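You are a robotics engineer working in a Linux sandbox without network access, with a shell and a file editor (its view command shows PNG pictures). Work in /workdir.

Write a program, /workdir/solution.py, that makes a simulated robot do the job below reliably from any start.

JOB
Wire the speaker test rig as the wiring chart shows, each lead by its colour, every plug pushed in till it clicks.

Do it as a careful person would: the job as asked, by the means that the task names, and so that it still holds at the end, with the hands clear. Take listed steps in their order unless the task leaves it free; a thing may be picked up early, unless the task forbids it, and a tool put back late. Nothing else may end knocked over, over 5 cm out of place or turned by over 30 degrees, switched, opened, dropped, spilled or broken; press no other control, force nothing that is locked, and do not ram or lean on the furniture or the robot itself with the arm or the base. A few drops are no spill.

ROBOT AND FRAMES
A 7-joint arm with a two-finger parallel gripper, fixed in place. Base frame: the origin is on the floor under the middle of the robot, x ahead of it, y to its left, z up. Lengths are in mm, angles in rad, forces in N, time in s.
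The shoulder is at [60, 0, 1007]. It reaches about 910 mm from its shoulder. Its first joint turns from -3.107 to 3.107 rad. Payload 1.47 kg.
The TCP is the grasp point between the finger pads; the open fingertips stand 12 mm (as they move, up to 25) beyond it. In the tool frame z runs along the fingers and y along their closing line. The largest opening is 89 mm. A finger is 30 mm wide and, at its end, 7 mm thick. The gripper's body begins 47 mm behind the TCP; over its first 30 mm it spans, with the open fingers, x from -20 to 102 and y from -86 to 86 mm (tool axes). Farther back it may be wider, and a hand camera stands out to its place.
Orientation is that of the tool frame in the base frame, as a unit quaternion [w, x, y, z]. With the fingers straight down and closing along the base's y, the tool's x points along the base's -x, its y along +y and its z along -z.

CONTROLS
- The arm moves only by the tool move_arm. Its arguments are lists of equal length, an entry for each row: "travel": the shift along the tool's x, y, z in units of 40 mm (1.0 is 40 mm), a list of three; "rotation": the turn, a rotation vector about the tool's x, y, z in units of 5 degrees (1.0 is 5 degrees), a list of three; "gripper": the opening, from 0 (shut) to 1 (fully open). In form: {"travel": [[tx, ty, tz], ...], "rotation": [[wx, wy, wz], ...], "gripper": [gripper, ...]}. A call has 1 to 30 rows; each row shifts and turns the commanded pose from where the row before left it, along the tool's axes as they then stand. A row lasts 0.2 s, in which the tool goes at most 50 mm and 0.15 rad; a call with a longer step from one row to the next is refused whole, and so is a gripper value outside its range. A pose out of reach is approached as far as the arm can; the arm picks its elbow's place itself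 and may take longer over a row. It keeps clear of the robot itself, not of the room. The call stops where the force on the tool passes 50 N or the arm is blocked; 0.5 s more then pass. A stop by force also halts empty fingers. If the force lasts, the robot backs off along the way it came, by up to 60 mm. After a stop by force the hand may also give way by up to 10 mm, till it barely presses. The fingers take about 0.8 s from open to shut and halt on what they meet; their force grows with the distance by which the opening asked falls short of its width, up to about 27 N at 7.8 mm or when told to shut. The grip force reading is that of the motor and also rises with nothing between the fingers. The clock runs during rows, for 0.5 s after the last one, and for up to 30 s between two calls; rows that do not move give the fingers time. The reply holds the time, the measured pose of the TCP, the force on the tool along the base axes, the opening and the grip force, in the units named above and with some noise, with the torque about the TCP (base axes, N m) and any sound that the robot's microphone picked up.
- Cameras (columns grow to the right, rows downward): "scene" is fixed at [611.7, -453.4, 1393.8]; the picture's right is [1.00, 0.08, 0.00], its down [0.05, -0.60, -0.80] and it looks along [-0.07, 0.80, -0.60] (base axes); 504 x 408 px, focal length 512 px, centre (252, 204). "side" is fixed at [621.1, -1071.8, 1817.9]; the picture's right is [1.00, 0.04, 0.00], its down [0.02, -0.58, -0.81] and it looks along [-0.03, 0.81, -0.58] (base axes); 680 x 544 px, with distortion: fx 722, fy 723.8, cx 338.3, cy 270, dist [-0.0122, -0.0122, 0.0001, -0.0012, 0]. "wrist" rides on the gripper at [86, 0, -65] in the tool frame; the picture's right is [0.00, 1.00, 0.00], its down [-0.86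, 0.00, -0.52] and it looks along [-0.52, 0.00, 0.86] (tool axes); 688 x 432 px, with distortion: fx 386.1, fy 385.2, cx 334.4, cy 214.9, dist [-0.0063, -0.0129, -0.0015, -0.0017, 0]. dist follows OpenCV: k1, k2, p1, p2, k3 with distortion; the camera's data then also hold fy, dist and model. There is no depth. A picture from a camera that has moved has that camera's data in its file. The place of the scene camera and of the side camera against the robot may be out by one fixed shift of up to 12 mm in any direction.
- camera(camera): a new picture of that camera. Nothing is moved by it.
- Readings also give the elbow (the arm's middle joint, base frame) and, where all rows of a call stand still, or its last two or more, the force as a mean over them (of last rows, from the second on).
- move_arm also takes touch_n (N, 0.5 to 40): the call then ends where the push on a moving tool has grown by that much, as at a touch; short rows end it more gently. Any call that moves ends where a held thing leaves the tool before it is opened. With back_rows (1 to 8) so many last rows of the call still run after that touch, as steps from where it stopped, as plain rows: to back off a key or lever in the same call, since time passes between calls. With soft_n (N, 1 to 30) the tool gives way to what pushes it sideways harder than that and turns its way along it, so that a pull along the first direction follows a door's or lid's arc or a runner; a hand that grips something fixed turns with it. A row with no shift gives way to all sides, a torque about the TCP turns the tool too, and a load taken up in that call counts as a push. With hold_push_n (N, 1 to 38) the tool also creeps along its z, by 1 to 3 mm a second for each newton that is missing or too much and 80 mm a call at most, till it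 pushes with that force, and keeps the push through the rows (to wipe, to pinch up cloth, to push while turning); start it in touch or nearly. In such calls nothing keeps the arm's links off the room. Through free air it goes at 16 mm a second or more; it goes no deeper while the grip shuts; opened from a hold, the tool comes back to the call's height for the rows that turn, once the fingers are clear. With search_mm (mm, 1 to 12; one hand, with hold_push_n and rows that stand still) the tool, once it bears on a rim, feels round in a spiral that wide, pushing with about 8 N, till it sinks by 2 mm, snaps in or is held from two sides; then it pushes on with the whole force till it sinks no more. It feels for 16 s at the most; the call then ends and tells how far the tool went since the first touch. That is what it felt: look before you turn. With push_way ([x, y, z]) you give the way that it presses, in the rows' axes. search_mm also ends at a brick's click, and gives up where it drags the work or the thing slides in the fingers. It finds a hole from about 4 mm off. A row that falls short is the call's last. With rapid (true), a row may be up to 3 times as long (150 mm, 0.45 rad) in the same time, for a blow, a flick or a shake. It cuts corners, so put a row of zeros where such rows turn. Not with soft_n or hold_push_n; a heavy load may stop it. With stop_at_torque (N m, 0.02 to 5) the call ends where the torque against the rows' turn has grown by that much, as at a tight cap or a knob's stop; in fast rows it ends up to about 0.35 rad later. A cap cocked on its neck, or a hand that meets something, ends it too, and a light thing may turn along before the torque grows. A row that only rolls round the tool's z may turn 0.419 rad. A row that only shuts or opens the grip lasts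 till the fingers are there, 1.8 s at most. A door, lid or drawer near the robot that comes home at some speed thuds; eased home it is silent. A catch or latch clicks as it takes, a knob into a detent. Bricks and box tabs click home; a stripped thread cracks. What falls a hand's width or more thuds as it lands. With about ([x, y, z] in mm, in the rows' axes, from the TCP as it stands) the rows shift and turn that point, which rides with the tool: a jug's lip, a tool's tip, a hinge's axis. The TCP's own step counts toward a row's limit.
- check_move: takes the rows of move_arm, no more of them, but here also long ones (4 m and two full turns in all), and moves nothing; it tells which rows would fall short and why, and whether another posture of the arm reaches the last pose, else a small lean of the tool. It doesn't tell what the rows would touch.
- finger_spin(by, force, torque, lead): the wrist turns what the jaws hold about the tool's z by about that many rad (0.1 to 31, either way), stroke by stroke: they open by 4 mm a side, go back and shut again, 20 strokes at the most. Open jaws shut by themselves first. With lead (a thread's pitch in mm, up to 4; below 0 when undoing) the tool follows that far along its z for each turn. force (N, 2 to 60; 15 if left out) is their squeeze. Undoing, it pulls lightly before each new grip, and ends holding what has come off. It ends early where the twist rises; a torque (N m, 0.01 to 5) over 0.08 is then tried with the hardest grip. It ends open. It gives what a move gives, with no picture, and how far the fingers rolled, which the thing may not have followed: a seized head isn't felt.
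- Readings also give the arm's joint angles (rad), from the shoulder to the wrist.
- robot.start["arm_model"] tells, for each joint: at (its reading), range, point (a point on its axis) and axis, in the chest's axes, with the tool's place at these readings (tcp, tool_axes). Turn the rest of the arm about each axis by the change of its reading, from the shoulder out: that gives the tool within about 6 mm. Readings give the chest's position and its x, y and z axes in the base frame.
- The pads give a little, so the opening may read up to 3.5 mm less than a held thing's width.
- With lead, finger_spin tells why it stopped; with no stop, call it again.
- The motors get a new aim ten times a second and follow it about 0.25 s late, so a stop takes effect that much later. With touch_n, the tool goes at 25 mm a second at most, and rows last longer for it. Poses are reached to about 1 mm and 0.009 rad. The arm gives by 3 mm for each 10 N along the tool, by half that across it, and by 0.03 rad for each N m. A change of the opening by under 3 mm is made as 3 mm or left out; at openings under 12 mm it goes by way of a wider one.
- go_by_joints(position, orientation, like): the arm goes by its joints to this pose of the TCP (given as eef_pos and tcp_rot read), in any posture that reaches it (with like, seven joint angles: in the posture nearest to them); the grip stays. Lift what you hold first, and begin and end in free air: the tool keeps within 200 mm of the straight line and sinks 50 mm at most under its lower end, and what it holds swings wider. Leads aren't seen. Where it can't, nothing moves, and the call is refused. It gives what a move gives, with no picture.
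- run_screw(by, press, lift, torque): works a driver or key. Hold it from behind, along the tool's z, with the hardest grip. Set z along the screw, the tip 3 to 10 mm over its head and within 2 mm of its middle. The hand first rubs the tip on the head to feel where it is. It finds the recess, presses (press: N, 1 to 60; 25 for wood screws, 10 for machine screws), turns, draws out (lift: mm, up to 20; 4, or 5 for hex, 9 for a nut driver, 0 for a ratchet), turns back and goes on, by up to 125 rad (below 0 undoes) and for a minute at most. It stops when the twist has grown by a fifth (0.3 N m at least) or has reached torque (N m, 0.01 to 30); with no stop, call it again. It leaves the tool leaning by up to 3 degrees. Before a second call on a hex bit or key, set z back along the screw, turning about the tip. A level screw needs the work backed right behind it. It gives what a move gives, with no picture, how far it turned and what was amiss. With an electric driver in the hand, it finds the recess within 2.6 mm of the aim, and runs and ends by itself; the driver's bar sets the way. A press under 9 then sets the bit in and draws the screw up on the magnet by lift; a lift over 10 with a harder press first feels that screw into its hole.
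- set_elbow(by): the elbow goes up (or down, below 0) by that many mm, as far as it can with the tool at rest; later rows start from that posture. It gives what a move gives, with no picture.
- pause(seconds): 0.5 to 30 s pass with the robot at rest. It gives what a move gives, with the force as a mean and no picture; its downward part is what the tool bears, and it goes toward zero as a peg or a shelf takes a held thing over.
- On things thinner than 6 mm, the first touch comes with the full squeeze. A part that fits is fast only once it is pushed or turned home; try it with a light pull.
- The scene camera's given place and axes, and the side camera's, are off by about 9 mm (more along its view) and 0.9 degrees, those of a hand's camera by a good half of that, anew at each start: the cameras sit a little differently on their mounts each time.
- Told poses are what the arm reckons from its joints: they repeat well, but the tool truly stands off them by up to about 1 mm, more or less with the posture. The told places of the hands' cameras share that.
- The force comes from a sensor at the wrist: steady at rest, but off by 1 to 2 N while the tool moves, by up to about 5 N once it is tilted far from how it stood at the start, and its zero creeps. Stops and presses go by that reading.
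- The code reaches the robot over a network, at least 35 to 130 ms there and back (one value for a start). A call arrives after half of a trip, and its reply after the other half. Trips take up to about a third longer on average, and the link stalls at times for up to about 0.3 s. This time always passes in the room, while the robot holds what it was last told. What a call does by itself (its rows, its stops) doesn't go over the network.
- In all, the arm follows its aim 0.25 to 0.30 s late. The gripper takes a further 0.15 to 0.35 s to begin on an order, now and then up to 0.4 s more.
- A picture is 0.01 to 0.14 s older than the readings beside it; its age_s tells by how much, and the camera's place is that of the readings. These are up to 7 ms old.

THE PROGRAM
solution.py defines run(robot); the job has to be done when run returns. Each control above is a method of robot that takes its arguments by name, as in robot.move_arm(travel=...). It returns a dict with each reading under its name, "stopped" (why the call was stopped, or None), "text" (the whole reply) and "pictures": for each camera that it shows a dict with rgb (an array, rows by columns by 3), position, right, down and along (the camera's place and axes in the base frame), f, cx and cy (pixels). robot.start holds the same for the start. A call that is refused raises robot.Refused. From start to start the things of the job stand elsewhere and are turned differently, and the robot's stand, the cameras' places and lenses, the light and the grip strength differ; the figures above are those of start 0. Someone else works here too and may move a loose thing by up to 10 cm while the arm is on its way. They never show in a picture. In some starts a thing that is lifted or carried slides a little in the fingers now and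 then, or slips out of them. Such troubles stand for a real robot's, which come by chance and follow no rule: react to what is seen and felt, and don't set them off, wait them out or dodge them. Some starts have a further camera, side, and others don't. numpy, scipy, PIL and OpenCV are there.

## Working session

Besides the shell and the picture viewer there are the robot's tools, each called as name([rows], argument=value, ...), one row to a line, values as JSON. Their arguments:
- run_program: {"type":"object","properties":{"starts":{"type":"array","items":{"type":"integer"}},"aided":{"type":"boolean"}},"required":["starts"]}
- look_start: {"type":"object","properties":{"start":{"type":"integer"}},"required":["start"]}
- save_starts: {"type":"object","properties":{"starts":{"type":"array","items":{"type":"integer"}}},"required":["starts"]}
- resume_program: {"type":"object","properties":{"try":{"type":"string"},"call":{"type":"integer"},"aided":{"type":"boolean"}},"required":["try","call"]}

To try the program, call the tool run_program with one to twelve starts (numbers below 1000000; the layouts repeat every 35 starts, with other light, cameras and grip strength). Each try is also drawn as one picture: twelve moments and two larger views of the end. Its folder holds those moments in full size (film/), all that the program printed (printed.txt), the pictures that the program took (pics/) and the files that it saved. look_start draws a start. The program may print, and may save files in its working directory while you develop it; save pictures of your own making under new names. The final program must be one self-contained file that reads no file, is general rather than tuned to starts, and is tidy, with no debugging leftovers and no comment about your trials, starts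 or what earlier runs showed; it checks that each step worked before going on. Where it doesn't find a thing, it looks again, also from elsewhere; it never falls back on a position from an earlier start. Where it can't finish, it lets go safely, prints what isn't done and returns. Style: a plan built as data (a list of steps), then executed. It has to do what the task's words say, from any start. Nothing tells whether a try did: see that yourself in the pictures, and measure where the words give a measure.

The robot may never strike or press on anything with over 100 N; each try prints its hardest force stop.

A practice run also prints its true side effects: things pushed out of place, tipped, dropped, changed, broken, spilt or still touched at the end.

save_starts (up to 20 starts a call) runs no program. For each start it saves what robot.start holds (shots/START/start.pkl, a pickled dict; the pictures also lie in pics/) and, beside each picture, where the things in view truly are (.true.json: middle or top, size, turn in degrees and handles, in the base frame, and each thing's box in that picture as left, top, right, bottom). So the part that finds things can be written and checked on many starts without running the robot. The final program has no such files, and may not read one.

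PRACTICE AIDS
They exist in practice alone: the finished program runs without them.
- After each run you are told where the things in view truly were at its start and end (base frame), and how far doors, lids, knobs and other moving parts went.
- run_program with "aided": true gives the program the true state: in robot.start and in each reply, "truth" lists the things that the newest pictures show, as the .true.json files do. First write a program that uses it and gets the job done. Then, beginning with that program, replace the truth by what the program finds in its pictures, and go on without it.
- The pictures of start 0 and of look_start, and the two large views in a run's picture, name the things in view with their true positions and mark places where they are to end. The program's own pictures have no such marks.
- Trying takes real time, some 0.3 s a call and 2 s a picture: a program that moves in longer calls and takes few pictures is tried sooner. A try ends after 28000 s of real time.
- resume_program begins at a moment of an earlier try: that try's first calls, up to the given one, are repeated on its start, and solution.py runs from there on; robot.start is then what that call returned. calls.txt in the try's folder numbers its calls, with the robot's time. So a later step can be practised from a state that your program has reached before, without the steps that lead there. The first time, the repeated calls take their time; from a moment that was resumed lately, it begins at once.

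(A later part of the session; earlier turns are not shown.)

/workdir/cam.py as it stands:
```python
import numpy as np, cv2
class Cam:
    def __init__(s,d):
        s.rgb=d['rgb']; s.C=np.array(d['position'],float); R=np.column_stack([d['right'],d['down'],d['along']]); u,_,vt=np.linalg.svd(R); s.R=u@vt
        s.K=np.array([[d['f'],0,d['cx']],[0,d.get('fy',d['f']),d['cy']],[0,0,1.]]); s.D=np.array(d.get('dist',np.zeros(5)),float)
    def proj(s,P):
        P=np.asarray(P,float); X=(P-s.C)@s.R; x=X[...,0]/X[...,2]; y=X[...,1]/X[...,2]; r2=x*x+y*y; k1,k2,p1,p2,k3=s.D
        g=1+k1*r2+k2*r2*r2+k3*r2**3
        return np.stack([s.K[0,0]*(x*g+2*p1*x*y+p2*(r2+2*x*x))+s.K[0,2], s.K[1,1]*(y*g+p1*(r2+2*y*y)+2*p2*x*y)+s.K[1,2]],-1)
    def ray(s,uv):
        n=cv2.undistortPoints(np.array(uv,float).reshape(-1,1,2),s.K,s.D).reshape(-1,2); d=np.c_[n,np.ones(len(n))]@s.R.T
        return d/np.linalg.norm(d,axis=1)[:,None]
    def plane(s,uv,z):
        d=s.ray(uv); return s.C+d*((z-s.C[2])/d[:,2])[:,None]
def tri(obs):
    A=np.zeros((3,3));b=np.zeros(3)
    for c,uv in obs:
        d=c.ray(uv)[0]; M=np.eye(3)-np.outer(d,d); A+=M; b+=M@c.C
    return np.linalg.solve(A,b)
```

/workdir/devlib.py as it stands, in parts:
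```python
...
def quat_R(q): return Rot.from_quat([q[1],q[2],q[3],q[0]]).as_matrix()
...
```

View /workdir/tmp/a.png

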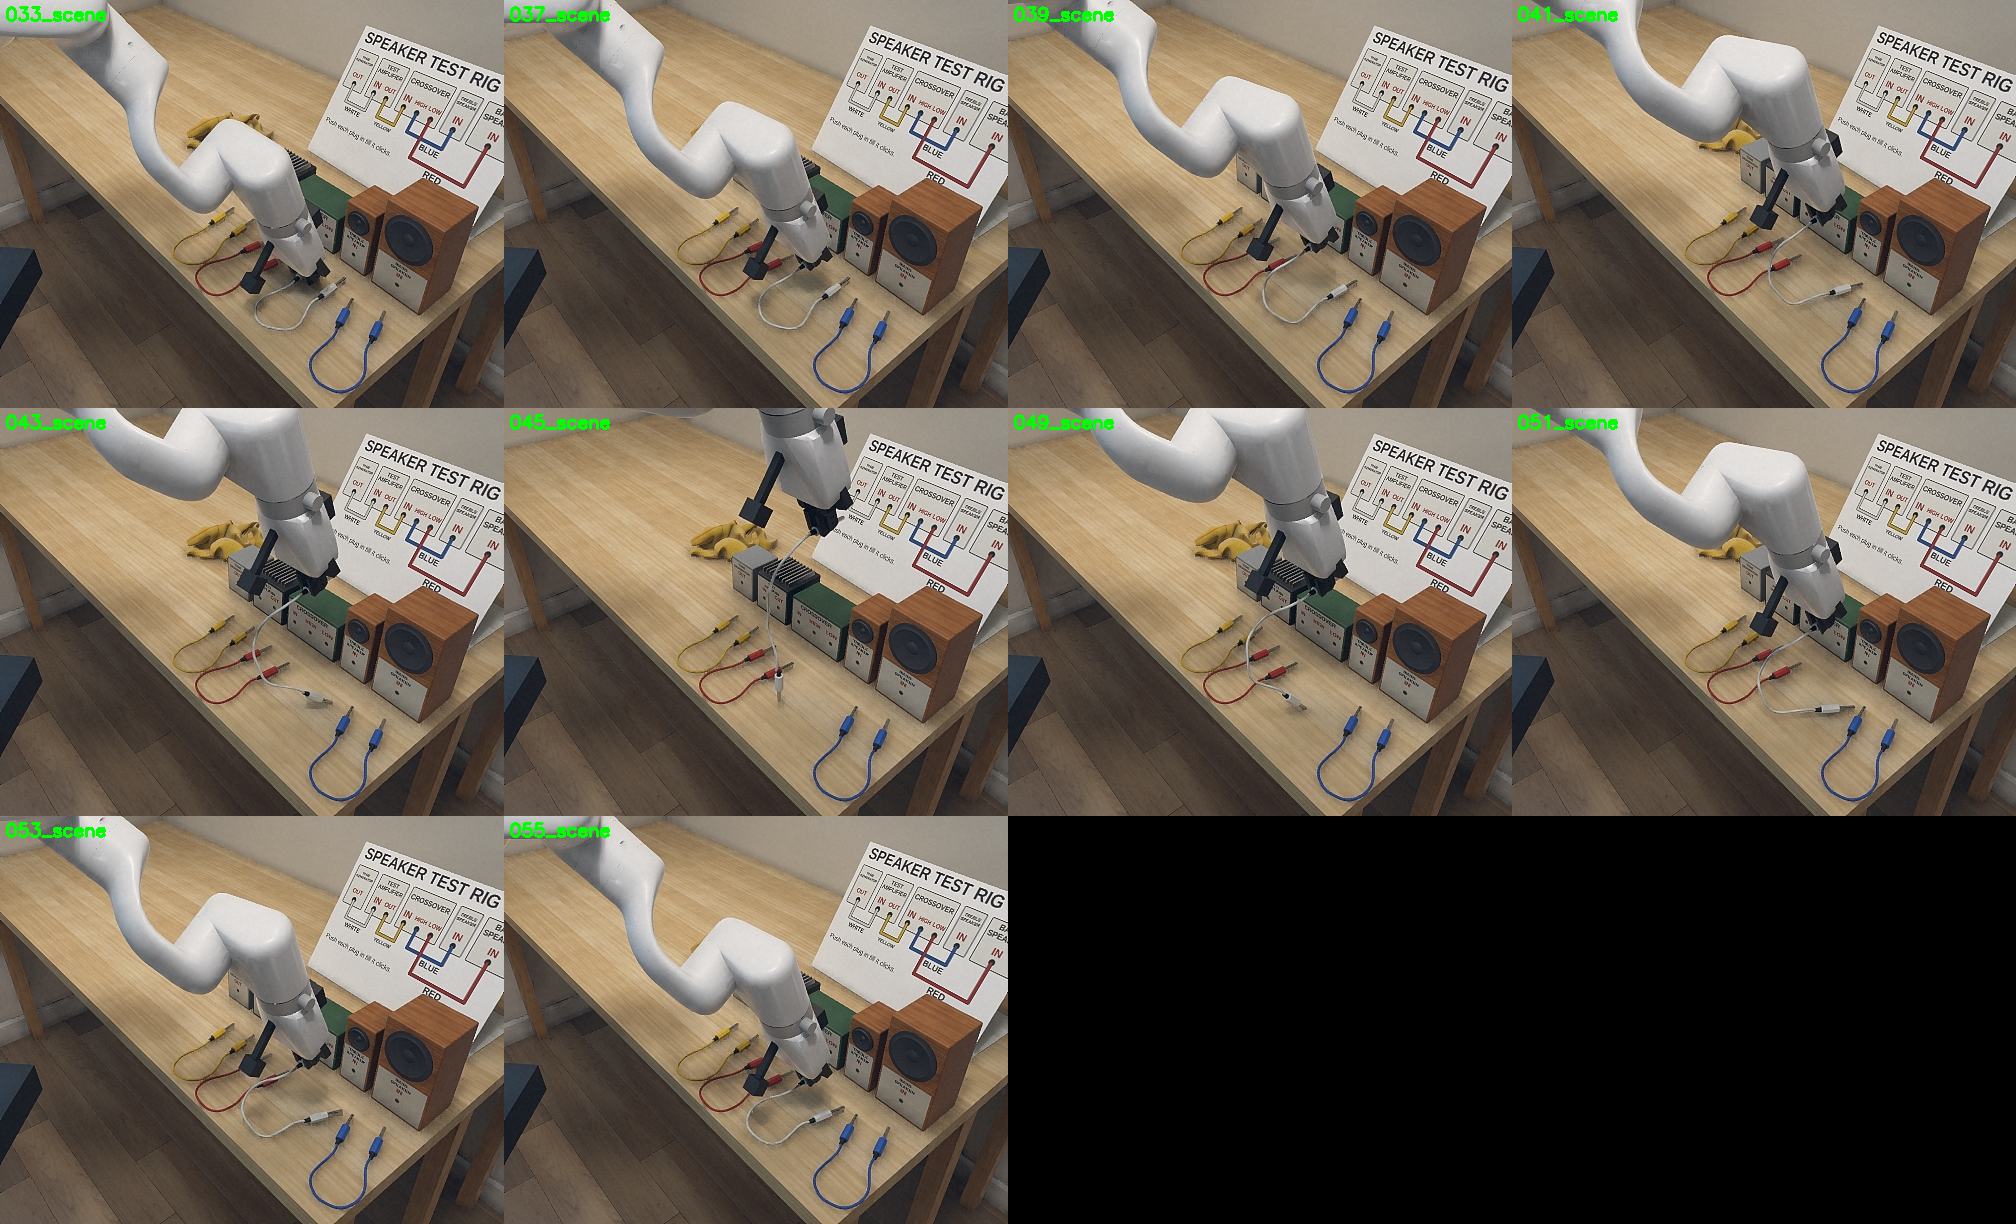

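View /workdir/tmp/b.png

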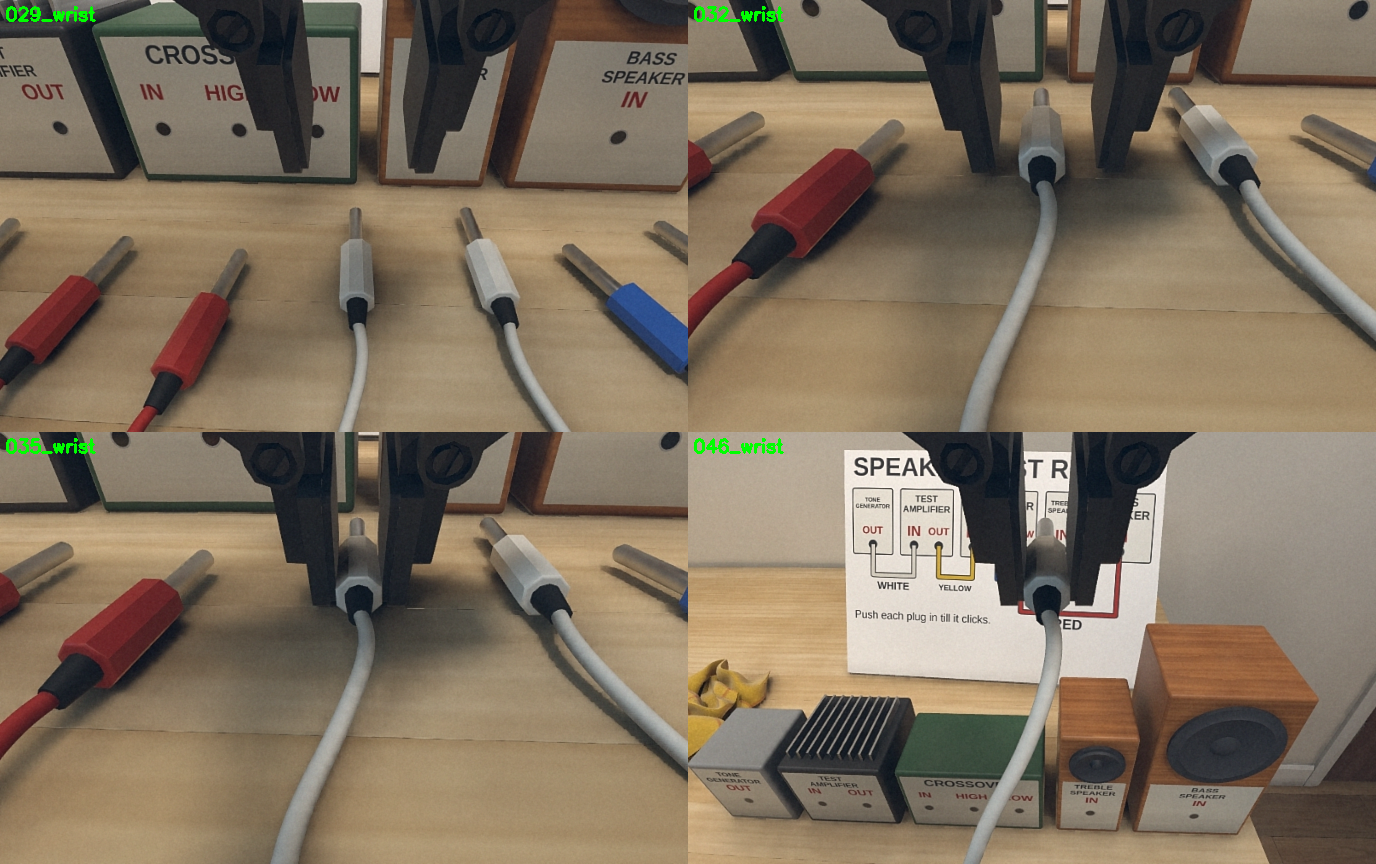

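```bash
cd /workdir; python3 -c "
import cv2, numpy as np
def crop(f,x0,y0,w,h,k):
    im=cv2.imread(f)[::-1,::-1][y0:y0+h,x0:x0+w]
    return cv2.resize(im,None,fx=k,fy=k,interpolation=cv2.INTER_CUBIC)
P='runs/005_start0/pics/'
a=crop(P+'035_wrist.png',290,60,135,150,5); b=crop(P+'046_wrist.png',290,60,135,150,5); c=crop('runs/004_start0/pics/011_wrist.png',360,95,67,75,10)
cv2.imwrite('tmp/a.png',np.hstack([a,b,c]))
"
```

```text
(no output)
```

View /workdir/tmp/a.png

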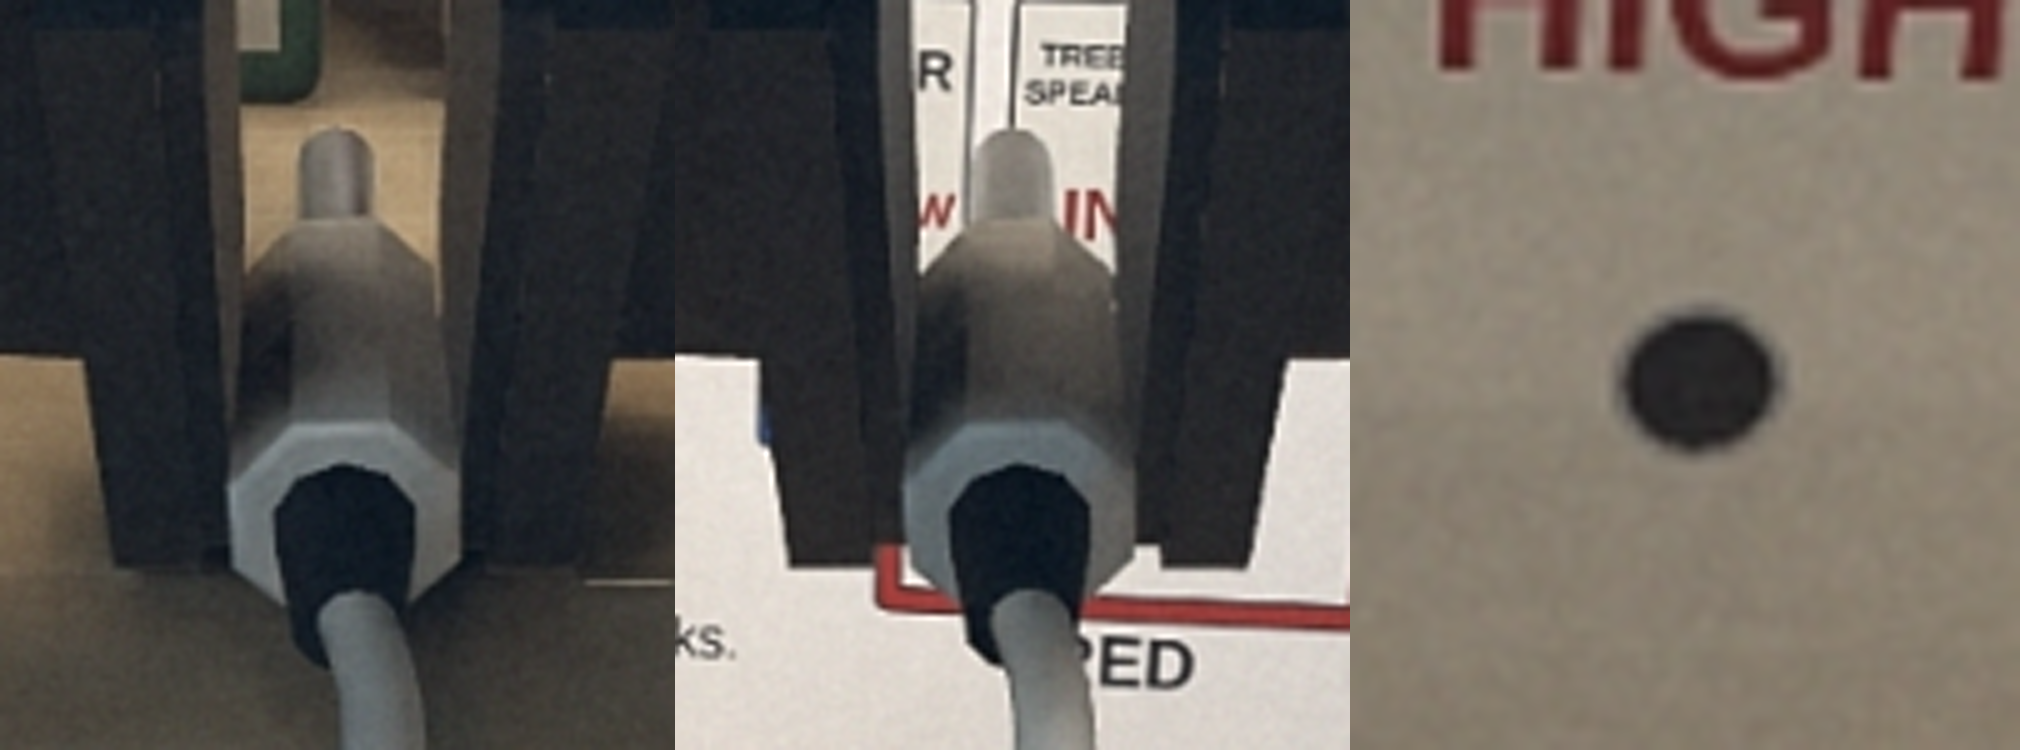

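```bash
cd /workdir; python3 -c "
import pickle,numpy as np
from devlib import *
from cam import *
np.set_printoptions(suppress=True,linewidth=200)
for i in range(0,40,3):
    s=pickle.load(open(f'shots/{i}/start.pkl','rb')); w=s['pictures']['wrist']; c=Cam(w); R=quat_R(s['tcp_rot'])
    print(i,(R.T@(c.C-s['eef_pos'])).round(1),(R.T@c.R).T.round(3).tolist(),w['f'],w['fy'],w['cx'],w['cy'],w['dist'])
"
python3 -c "
import cv2, numpy as np
ims=[cv2.imread(f'/workdir/shots/{i}/pics/000_wrist.png')[::-1,::-1][:170] for i in range(24)]
cv2.imwrite('/workdir/tmp/a.png',np.vstack([np.hstack(ims[r*3:r*3+3]) for r in range(8)]))"
```

```text
0 [ 85.7  -0.1 -63.5] [[-0.002, 1.0, 0.002], [-0.855, -0.001, -0.518], [-0.518, -0.003, 0.855]] 386.1 385.2 334.4 214.9 [-0.0063 -0.0129 -0.0015 -0.0017  0.    ]
3 [ 86.6  -0.2 -63.8] [[-0.001, 1.0, -0.0], [-0.856, -0.001, -0.517], [-0.517, -0.0, 0.856]] 386.1 385.2 334.4 214.9 [-0.0063 -0.0129 -0.0015 -0.0017  0.    ]
6 [ 85.5   0.  -63.5] [[-0.001, 1.0, 0.001], [-0.856, -0.0, -0.516], [-0.516, -0.001, 0.856]] 386.1 385.2 334.4 214.9 [-0.0063 -0.0129 -0.0015 -0.0017  0.    ]
9 [ 86.2  -0.6 -63.9] [[-0.0, 1.0, -0.001], [-0.855, -0.001, -0.518], [-0.518, 0.001, 0.855]] 386.1 385.2 334.4 214.9 [-0.0063 -0.0129 -0.0015 -0.0017  0.    ]
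12 [ 85.5  -0.4 -63.5] [[0.0, 1.0, 0.001], [-0.855, 0.001, -0.518], [-0.518, -0.001, 0.855]] 386.1 385.2 334.4 214.9 [-0.0063 -0.0129 -0.0015 -0.0017  0.    ]
15 [ 85.8  -0.5 -63.5] [[0.0, 1.0, -0.002], [-0.855, -0.001, -0.518], [-0.518, 0.002, 0.855]] 386.1 385.2 334.4 214.9 [-0.0063 -0.0129 -0.0015 -0.0017  0.    ]
18 [ 86.    0.5 -63.4] [[-0.001, 1.0, 0.0], [-0.855, -0.001, -0.518], [-0.518, -0.001, 0.855]] 386.1 385.2 334.4 214.9 [-0.0063 -0.0129 -0.0015 -0.0017  0.    ]
21 [ 87.2  -0.1 -63.8] [[-0.001, 1.0, 0.001], [-0.856, -0.0, -0.516], [-0.516, -0.001, 0.856]] 386.1 385.2 334.4 214.9 [-0.0063 -0.0129 -0.0015 -0.0017  0.    ]
24 [ 86.3  -0.7 -63.4] [[0.001, 1.0, -0.001], [-0.856, 0.0, -0.518], [-0.518, 0.001, 0.856]] 386.1 385.2 334.4 214.9 [-0.0063 -0.0129 -0.0015 -0.0017  0.    ]
27 [ 86.5   0.7 -63.6] [[-0.001, 1.0, -0.001], [-0.857, -0.001, -0.516], [-0.516, 0.0, 0.857]] 386.1 385.2 334.4 214.9 [-0.0063 -0.0129 -0.0015 -0.0017  0.    ]
30 [ 85.8   0.5 -63.9] [[-0.0, 1.0, -0.0], [-0.857, -0.0, -0.515], [-0.515, 0.0, 0.857]] 386.1 385.2 334.4 214.9 [-0.0063 -0.0129 -0.0015 -0.0017  0.    ]
33 [ 86.7  -0.4 -63.8] [[-0.0, 1.0, 0.001], [-0.856, 0.0, -0.517], [-0.517, -0.001, 0.856]] 386.1 385.2 334.4 214.9 [-0.0063 -0.0129 -0.0015 -0.0017  0.    ]
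36 [ 85.9  -0.4 -63.6] [[0.0, 1.0, 0.0], [-0.855, 0.0, -0.518], [-0.518, 0.0, 0.855]] 386.1 385.2 334.4 214.9 [-0.0063 -0.0129 -0.0015 -0.0017  0.    ]
39 [ 86.5   0.  -63.7] [[0.001, 1.0, 0.001], [-0.857, 0.001, -0.516], [-0.516, 0.0, 0.857]] 386.1 385.2 334.4 214.9 [-0.0063 -0.0129 -0.0015 -0.0017  0.    ]
```

View /workdir/tmp/a.png

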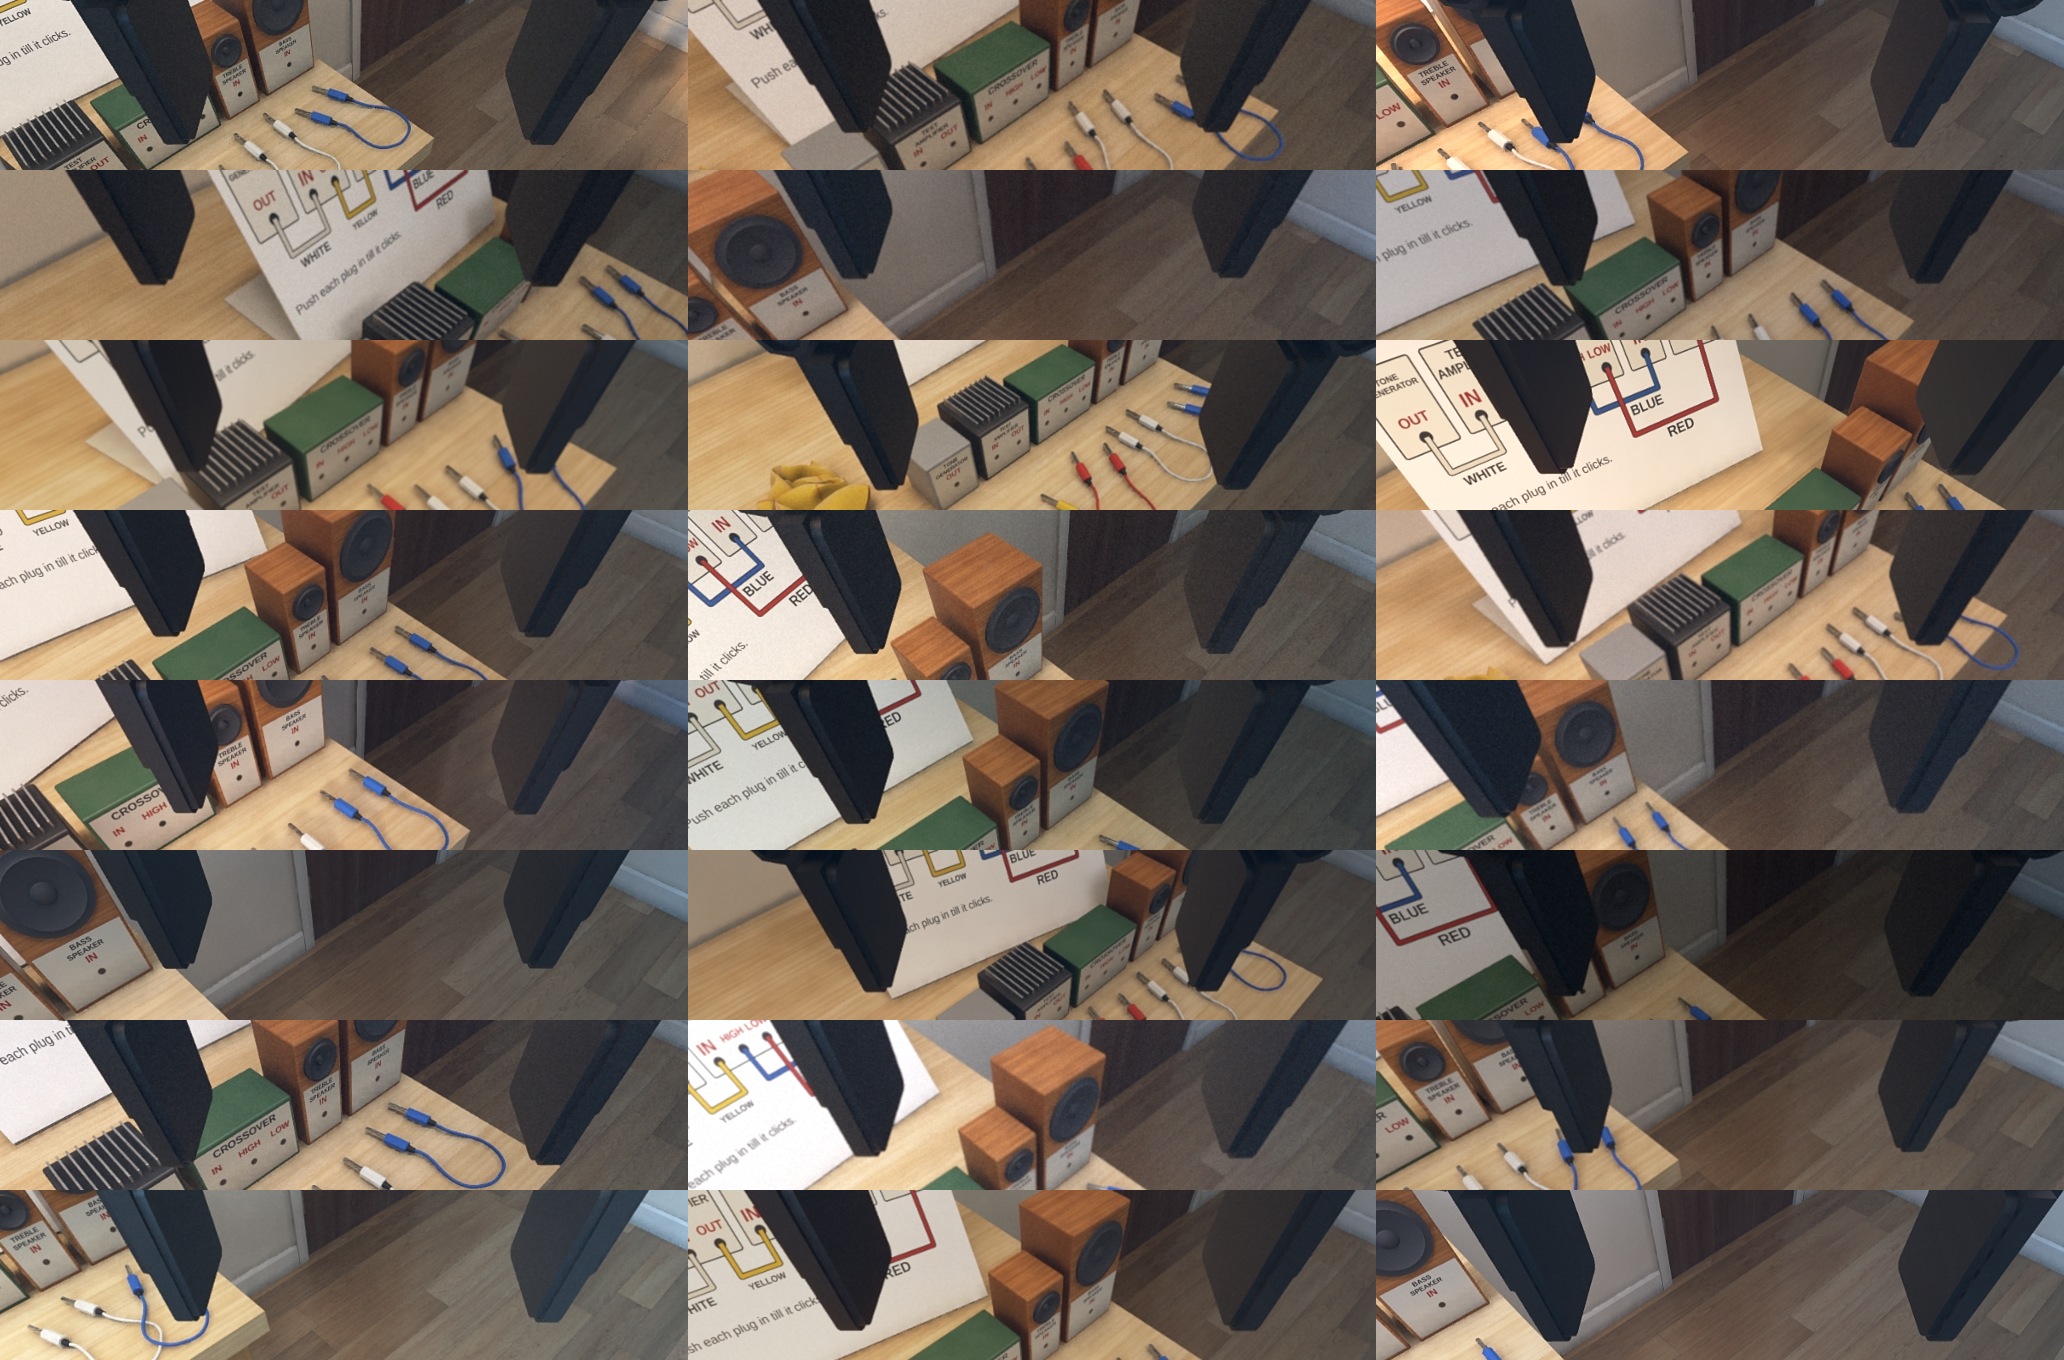

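```bash
cd /workdir; mkdir -p parts; cat > parts/p1_base.py <<'EOF'
"""Wire the speaker test rig as its chart shows.

The hand camera is calibrated on the rig's sockets and on the fingertips. Each plug is then found, taken
by its flats, checked in the hand and pushed into its socket till it clicks.

Rig frame: u runs along the row of boxes to the right, v into their fronts, w up from the table.
Plug frame: s runs along the plug from the front of its body towards the tip. Lengths are in mm.
"""
import cv2
import numpy as np
from scipy import ndimage
from scipy.optimize import least_squares
from scipy.spatial.transform import Rotation

UP = np.array([0.0, 0.0, 1.0])
FULL_OPENING = 89.0
ELBOW_LEFT = [1.5, 0.7, -1.5, 1.8, 1.0, 1.1, 2.1]

SOCKETS = ["tone generator OUT", "amplifier IN", "amplifier OUT", "crossover IN", "crossover HIGH",
           "crossover LOW", "treble speaker IN", "bass speaker IN"]
SOCKET_U = np.array([-207.0, -138.0, -97.0, -40.0, 0.0, 40.0, 104.0, 196.0])
SOCKET_HEIGHT = 34.0
SOCKET_RADIUS = 3.9


class Trouble(Exception):
    """A step did not work."""


def unit(vector):
    return vector / np.linalg.norm(vector, axis=-1, keepdims=True)


def turn(rotation_vector):
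    return Rotation.from_rotvec(rotation_vector).as_matrix()


def turn_between(a, b):
    """The rotation vector, in a's axes, that takes orientation a to b."""
    return Rotation.from_matrix(a.T @ b).as_rotvec()


def direction(heading):
    return np.array([np.cos(heading), np.sin(heading), 0.0])


def wrap(angle):
    return (angle + np.pi) % (2 * np.pi) - np.pi


def hand_axes(heading, tilt, roll=0.0):
    """The tool pointing down, its fingers tilted ahead along the heading, the camera behind them."""
    ahead = direction(heading)
    z = ahead * np.sin(tilt) - UP * np.cos(tilt)
    y = np.cross(UP, ahead)
    return turn(ahead * roll) @ np.column_stack([np.cross(y, z), y, z])


class Arm:
    """Moves the tool to poses given in the base frame, and keeps the latest readings."""

    def __init__(self, robot):
        self.robot = robot
        self.note(robot.start)
        self.grip = min(1.0, robot.start["opening"] / FULL_OPENING)

    def note(self, reply):
        w, x, y, z = reply["tcp_rot"]
        self.reply = reply
        self.place = np.array(reply["eef_pos"], float)
        self.axes = Rotation.from_quat([x, y, z, w]).as_matrix()
        return reply

    def move(self, place=None, axes=None, opening=None, step=40.0, swing=0.12, rest=0, **options):
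        """A straight move in rows of at most step mm and swing rad, then so many rows at rest."""
        place = self.place if place is None else place
        spin = np.zeros(3) if axes is None else turn_between(self.axes, axes)
        if opening is not None:
            self.grip = float(np.clip(opening / FULL_OPENING, 0.0, 1.0))
        shift = place - self.place
        count = int(max(1, np.ceil(np.linalg.norm(shift) / step), np.ceil(np.linalg.norm(spin) / swing)))
        count = min(count, 30 - rest)
        travel = [((self.axes @ turn(spin * i / count)).T @ shift / count / 40.0).tolist() for i in range(count)]
        rotation = [(spin / count / np.radians(5.0)).tolist()] * count
        still = [[0.0, 0.0, 0.0]] * rest
        return self.note(self.robot.move_arm(travel=travel + still, rotation=rotation + still,
                                             gripper=[self.grip] * (count + rest), **options))

    def swing_to(self, place, axes, like=ELBOW_LEFT):
        """Go by the joints, into the posture that leaves the wrist room to turn."""
        x, y, z, w = Rotation.from_matrix(axes).as_quat()
        try:
            self.note(self.robot.go_by_joints(position=place.tolist(), orientation=[w, x, y, z], like=list(like)))
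        except self.robot.Refused:
            return False
        return True
EOF
cat > parts/p2_rig.py <<'EOF'


class View:
    """One picture with its camera. The mount is a correction [turn, shift] in the camera's own axes."""

    def __init__(self, picture, mount=np.zeros(6)):
        self.rgb = np.asarray(picture["rgb"], np.float32)
        self.gray = self.rgb.mean(axis=2)
        self.told_place = np.array(picture["position"], float)
        left, _, right = np.linalg.svd(np.column_stack([picture["right"], picture["down"], picture["along"]]))
        self.told_axes = left @ right
        self.focal = np.array([picture["f"], picture.get("fy", picture["f"])], float)
        self.centre = np.array([picture["cx"], picture["cy"]], float)
        self.distortion = np.array(picture.get("dist", np.zeros(5)), float)
        self.set_mount(mount)

    def set_mount(self, mount):
        self.place = self.told_place + self.told_axes @ mount[3:]
        self.axes = self.told_axes @ turn(mount[:3])

    def pixels(self, points):
        local = (np.asarray(points) - self.place) @ self.axes
        depth = np.maximum(local[..., 2], 1e-3)
        x, y = np.clip(local[..., 0] / depth, -1.6, 1.6), np.clip(local[..., 1] / depth, -1.2, 1.2)
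        k1, k2, p1, p2, k3 = self.distortion
        r2 = x * x + y * y
        gain = 1 + r2 * (k1 + r2 * (k2 + r2 * k3))
        bent = np.stack([x * gain + 2 * p1 * x * y + p2 * (r2 + 2 * x * x),
                         y * gain + 2 * p2 * x * y + p1 * (r2 + 2 * y * y)], axis=-1)
        return bent * self.focal + self.centre

    def rays(self, pixels):
        matrix = np.array([[self.focal[0], 0, self.centre[0]], [0, self.focal[1], self.centre[1]], [0, 0, 1]])
        flat = cv2.undistortPoints(np.asarray(pixels, float).reshape(-1, 1, 2), matrix, self.distortion)[:, 0]
        return unit(np.c_[flat, np.ones(len(flat))] @ self.axes.T)

    def on_plane(self, pixels, point, normal):
        rays = self.rays(pixels)
        return self.place + rays * ((point - self.place) @ normal / (rays @ normal))[:, None]

    def shows(self, points, margin=2):
        at = self.pixels(points)
        return np.all((at >= margin) & (at < np.array(self.gray.shape[::-1]) - margin), axis=-1)

    def sample(self, image, points):
        """The image's values where these points appear."""
        at = self.pixels(points).astype(np.float32)
        flat = at.reshape(-1, 2)
        width = min(len(flat), 4096)
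        grid = np.resize(flat, (-(-len(flat) // width), width, 2))
        values = cv2.remap(image, grid, None, cv2.INTER_LINEAR, borderMode=cv2.BORDER_REPLICATE)
        return values.reshape(-1, *image.shape[2:])[:len(flat)].reshape(at.shape[:-1] + image.shape[2:])


class Rig:
    """The row of boxes: its frame and the places of its sockets."""

    def __init__(self, origin, heading):
        self.origin, self.heading = np.array(origin, float), heading
        self.ahead = direction(heading)
        self.right = np.cross(self.ahead, UP)
        self.axes = np.column_stack([self.right, self.ahead, UP])
        self.table = self.origin[2]
        self.sockets = self.at(SOCKET_U, 0.0, SOCKET_HEIGHT)

    def at(self, u, v, w):
        return self.origin + np.stack(np.broadcast_arrays(u, v, w), axis=-1) @ self.axes.T

    def local(self, points):
        return (points - self.origin) @ self.axes


def dark_spots(view):
    """Pixels of small dark spots that have light all round them."""
    gray = cv2.GaussianBlur(view.gray, (0, 0), 0.7)
    shade = gray / (cv2.morphologyEx(gray, cv2.MORPH_CLOSE, np.ones((13, 13), np.uint8)) + 1)
    labels, count = ndimage.label(shade < 0.72)
    spots = []
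    for number, box in enumerate(ndimage.find_objects(labels), 1):
        rows, columns = np.nonzero(labels[box] == number)
        if 4 <= len(rows) <= 130 and len(rows) > 0.5 * labels[box].size and max(labels[box].shape) <= 14:
            weight = 0.8 - shade[box][rows, columns]
            spots.append([np.average(columns, weights=weight) + box[1].start,
                          np.average(rows, weights=weight) + box[0].start])
    return np.array(spots).reshape(-1, 2)


def green_on_top(view, rig):
    """Whether the crossover's green lid is where this placing of the rig has it."""
    colour = view.sample(view.rgb, rig.at(np.linspace(-50, 50, 11)[:, None], [12.0, 25.0], 80.0))
    return np.mean(colour[..., 1] > 1.08 * colour[..., [0, 2]].max(axis=-1)) > 0.35


def locate_rig(view):
    """Match the row of sockets to the dark spots of one picture. Their spacing gives the distance."""
    spots = dark_spots(view)
    if len(spots) < 5:
        return None
    rays = view.rays(spots)
    spots, rays = spots[rays[:, 2] < -0.2], rays[rays[:, 2] < -0.2]
    slopes = rays / -rays[:, 2:]
    found = []
    for first, second in ((1, 5), (3, 6), (2, 5), (0, 3), (4, 7)):
        span = slopes[None] - slopes[:, None]
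        drop = (SOCKET_U[second] - SOCKET_U[first]) / (np.linalg.norm(span, axis=2) + 1e-9)
        facing = span[..., 0] * slopes[:, None, 1] - span[..., 1] * slopes[:, None, 0] > 0
        for i, j in zip(*np.nonzero(facing & (drop > 120) & (drop < 650))):
            right = unit(span[i, j])
            middle = view.place + slopes[i] * drop[i, j] - right * SOCKET_U[first]
            misses = np.linalg.norm(view.pixels(middle + SOCKET_U[:, None] * right)[:, None] - spots, axis=2)
            score = np.maximum(0, 1 - (misses.min(axis=1) / 3.5) ** 2).sum()
            if score > 5.2:
                found.append((score, middle - UP * SOCKET_HEIGHT, np.arctan2(right[0], -right[1])))
    for _, origin, heading in sorted(found, key=lambda match: -match[0]):
        if green_on_top(view, Rig(origin, heading)):
            return Rig(origin, heading)
    return None


def see_socket(view, rig, index, reach=9.0):
    """The pixel of a socket's middle, or None where it isn't seen whole and free."""
    cell = 0.25
    steps = np.arange(-reach - 7, reach + 7.1, cell)
    grid = rig.sockets[index] + steps[None, :, None] * rig.right + steps[:, None, None] * UP
    if not view.shows(grid[::8, ::8]).all() or unit(rig.sockets[index] - view.place) @ rig.ahead < 0.4:
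        return None
    patch = view.sample(view.gray, grid)
    across = np.arange(-7, 7.1, cell)
    radius = np.hypot(across[:, None], across)
    ring = (radius > SOCKET_RADIUS + 1.6) & (radius < 7)
    fit = cv2.matchTemplate(patch, (radius > SOCKET_RADIUS).astype(np.float32), cv2.TM_CCOEFF_NORMED)
    _, best, _, (column, row) = cv2.minMaxLoc(fit)
    window = (slice(row, row + len(across)), slice(column, column + len(across)))
    light, dark = np.median(patch[window][ring]), patch[window][radius < 1.5].mean()
    if best < 0.8 or dark > 0.7 * light or np.ptp(np.percentile(patch[window][ring], [2, 98])) > 0.45 * (light - dark):
        return None
    weight = np.clip((light - patch[window]) / (light - dark) - 0.25, 0, 0.5) * (radius < SOCKET_RADIUS + 2)
    return view.pixels((grid[window] * weight[..., None]).sum(axis=(0, 1)) / weight.sum())
EOF
cat > exp3.py <<'EOF'

import pickle
def run(robot):
    arm=Arm(robot); log=[]
    def look(tag):
        rep=robot.camera(camera='wrist'); log.append(dict(tag=tag,pic=rep['pictures']['wrist'],place=arm.place,axes=arm.axes,opening=arm.reply['opening'],truth=rep.get('truth'))); return View(rep['pictures']['wrist'])
    log.append(dict(tag='start',pic=robot.start['pictures']['wrist'],place=arm.place,axes=arm.axes,opening=arm.reply['opening']))
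    az=np.radians(28)
    ok=arm.swing_to(direction(az)*400+UP*1040,hand_axes(az+np.radians(12),np.radians(15)))
    print(ok,arm.reply['joint angles'],arm.reply['time'])
    arm.move(opening=0,rest=3)
    v=look('first'); rig=locate_rig(v); print(rig and (rig.origin,np.degrees(rig.heading)))
    if rig is None:
        pickle.dump(log,open('log.pkl','wb')); return
    r=np.radians
    for (u,v,w,dh,tilt,roll,op) in [(0,-130,220,0,20,0,0),(-190,-110,150,-35,20,0,0),(-130,-70,100,0,25,20,0),(-120,-50,150,10,-5,-15,0),(0,-60,100,0,22,0,0),(30,-70,130,0,30,-25,0),(120,-80,100,0,22,0,0),(170,-110,140,40,20,0,0),(60,-110,200,0,0,20,0),(0,-120,120,0,35,0,0),(-150,-110,130,0,-15,0,89),(-150,-110,130,0,-15,0,30),(-150,-110,130,0,-15,0,0)]:
        arm.move(rig.at(u,v,w),hand_axes(rig.heading+r(dh),r(tilt),r(roll)),opening=op,rest=5 if tilt==-15 else 1)
        V=look('cal'); print((u,v,w),np.round(rig.local(arm.place)),arm.reply['joint angles'],arm.reply['stopped'],[i for i in range(8) if see_socket(V,rig,i) is not None])
    for u in (-200,-100):
        R=hand_axes(rig.heading,r(22))
        arm.move(rig.at(u-60,-30,120),R,opening=14); arm.move(rig.at(u-60,-30,45),R)
        arm.move(rig.at(u-60,-30,15),R,step=1,touch_n=2); print('touch',arm.place,arm.reply['stopped']); log.append(dict(tag='touch',place=arm.place,axes=arm.axes))
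        arm.move(rig.at(u-60,-30,120),R); break
    pickle.dump(log,open('log.pkl','wb'))
EOF
cat parts/p1_base.py parts/p2_rig.py exp3.py > solution.py
cat > t1.py <<'EOF'
exec(open('parts/p1_base.py').read()+open('parts/p2_rig.py').read())
import pickle,time
L=pickle.load(open('runs/004_start0/log.pkl','rb'))
for l in L:
    if l['cam']!='wrist': continue
    v=View(l['rep']['pictures']['wrist']); t=time.time(); rig=locate_rig(v); print(len(dark_spots(v)),rig and (rig.origin.round(),np.degrees(rig.heading)),time.time()-t)
for i in range(40):
    s=pickle.load(open(f'shots/{i}/start.pkl','rb')); v=View(s['pictures']['wrist']);  t=time.time(); rig=locate_rig(v); print(i,len(dark_spots(v)),rig and (rig.origin.round(),np.degrees(rig.heading).round()),round(time.time()-t,2))
EOF
python3 t1.py
```

```text
89 None 0.8913664817810059
94 (array([666., 284., 744.]), np.float64(44.841994390870624)) 0.8284833431243896
67 None 0.4116942882537842
63 None 0.07676196098327637
46 None 0.05303668975830078
63 None 0.10982942581176758
64 None 0.10144996643066406
64 None 0.0928189754486084
115 (array([667., 286., 741.]), np.float64(45.00301599446788)) 0.3236117362976074
91 (array([663., 286., 742.]), np.float64(45.18862134407884)) 0.23226022720336914
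86 (array([662., 285., 742.]), np.float64(45.21424961549188)) 0.2442927360534668
83 (array([662., 285., 742.]), np.float64(45.21116743628671)) 0.20340442657470703
0 58 (array([662., 283., 745.]), np.float64(45.0)) 0.33
1 80 (array([623., 186., 743.]), np.float64(45.0)) 0.63
2 26 None 0.04
3 60 None 0.37
4 40 None 0.13
5 73 (array([661., 282., 744.]), np.float64(45.0)) 0.52
6 53 (array([663., 216., 738.]), np.float64(44.0)) 0.26
7 37 (array([659., 284., 736.]), np.float64(45.0)) 0.12
8 44 None 0.14
9 106 (array([626., 111., 744.]), np.float64(45.0)) 1.25
10 102 (array([486., 251., 736.]), np.float64(45.0)) 1.21
11 46 (array([514., 283., 753.]), np.float64(45.0)) 0.19
12 62 (array([632., 327., 735.]), np.float64(44.0)) 0.35
13 92 (array([625., 184., 740.]), np.float64(45.0)) 0.83
14 56 (array([579., 296., 751.]), np.float64(46.0)) 0.23
15 26 None 0.05
16 41 None 0.16
17 82 (array([592., 215., 740.]), np.float64(45.0)) 0.51
18 79 (array([553., 251., 743.]), np.float64(45.0)) 0.61
19 46 (array([622., 319., 746.]), np.float64(45.0)) 0.19
20 41 None 0.13
21 30 None 0.06
22 87 (array([583., 355., 749.]), np.float64(45.0)) 0.8
23 23 None 0.03
24 27 None 0.05
25 89 (array([660., 220., 743.]), np.float64(45.0)) 0.85
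26 54 (array([595., 291., 750.]), np.float64(44.0)) 0.28
27 34 None 0.1
28 66 (array([509., 295., 754.]), np.float64(45.0)) 0.46
29 78 (array([663., 283., 749.]), np.float64(44.0)) 0.65
30 76 (array([589., 288., 741.]), np.float64(45.0)) 0.47
31 67 (array([480., 250., 739.]), np.float64(45.0)) 0.38
32 81 (array([667., 284., 735.]), np.float64(45.0)) 0.76
33 65 None 0.34
34 59 (array([620., 254., 741.]), np.float64(46.0)) 0.33
35 27 None 0.07
36 75 None 0.58
37 26 None 0.05
38 36 None 0.1
39 97 (array([585., 360., 743.]), np.float64(45.0)) 1.03
```

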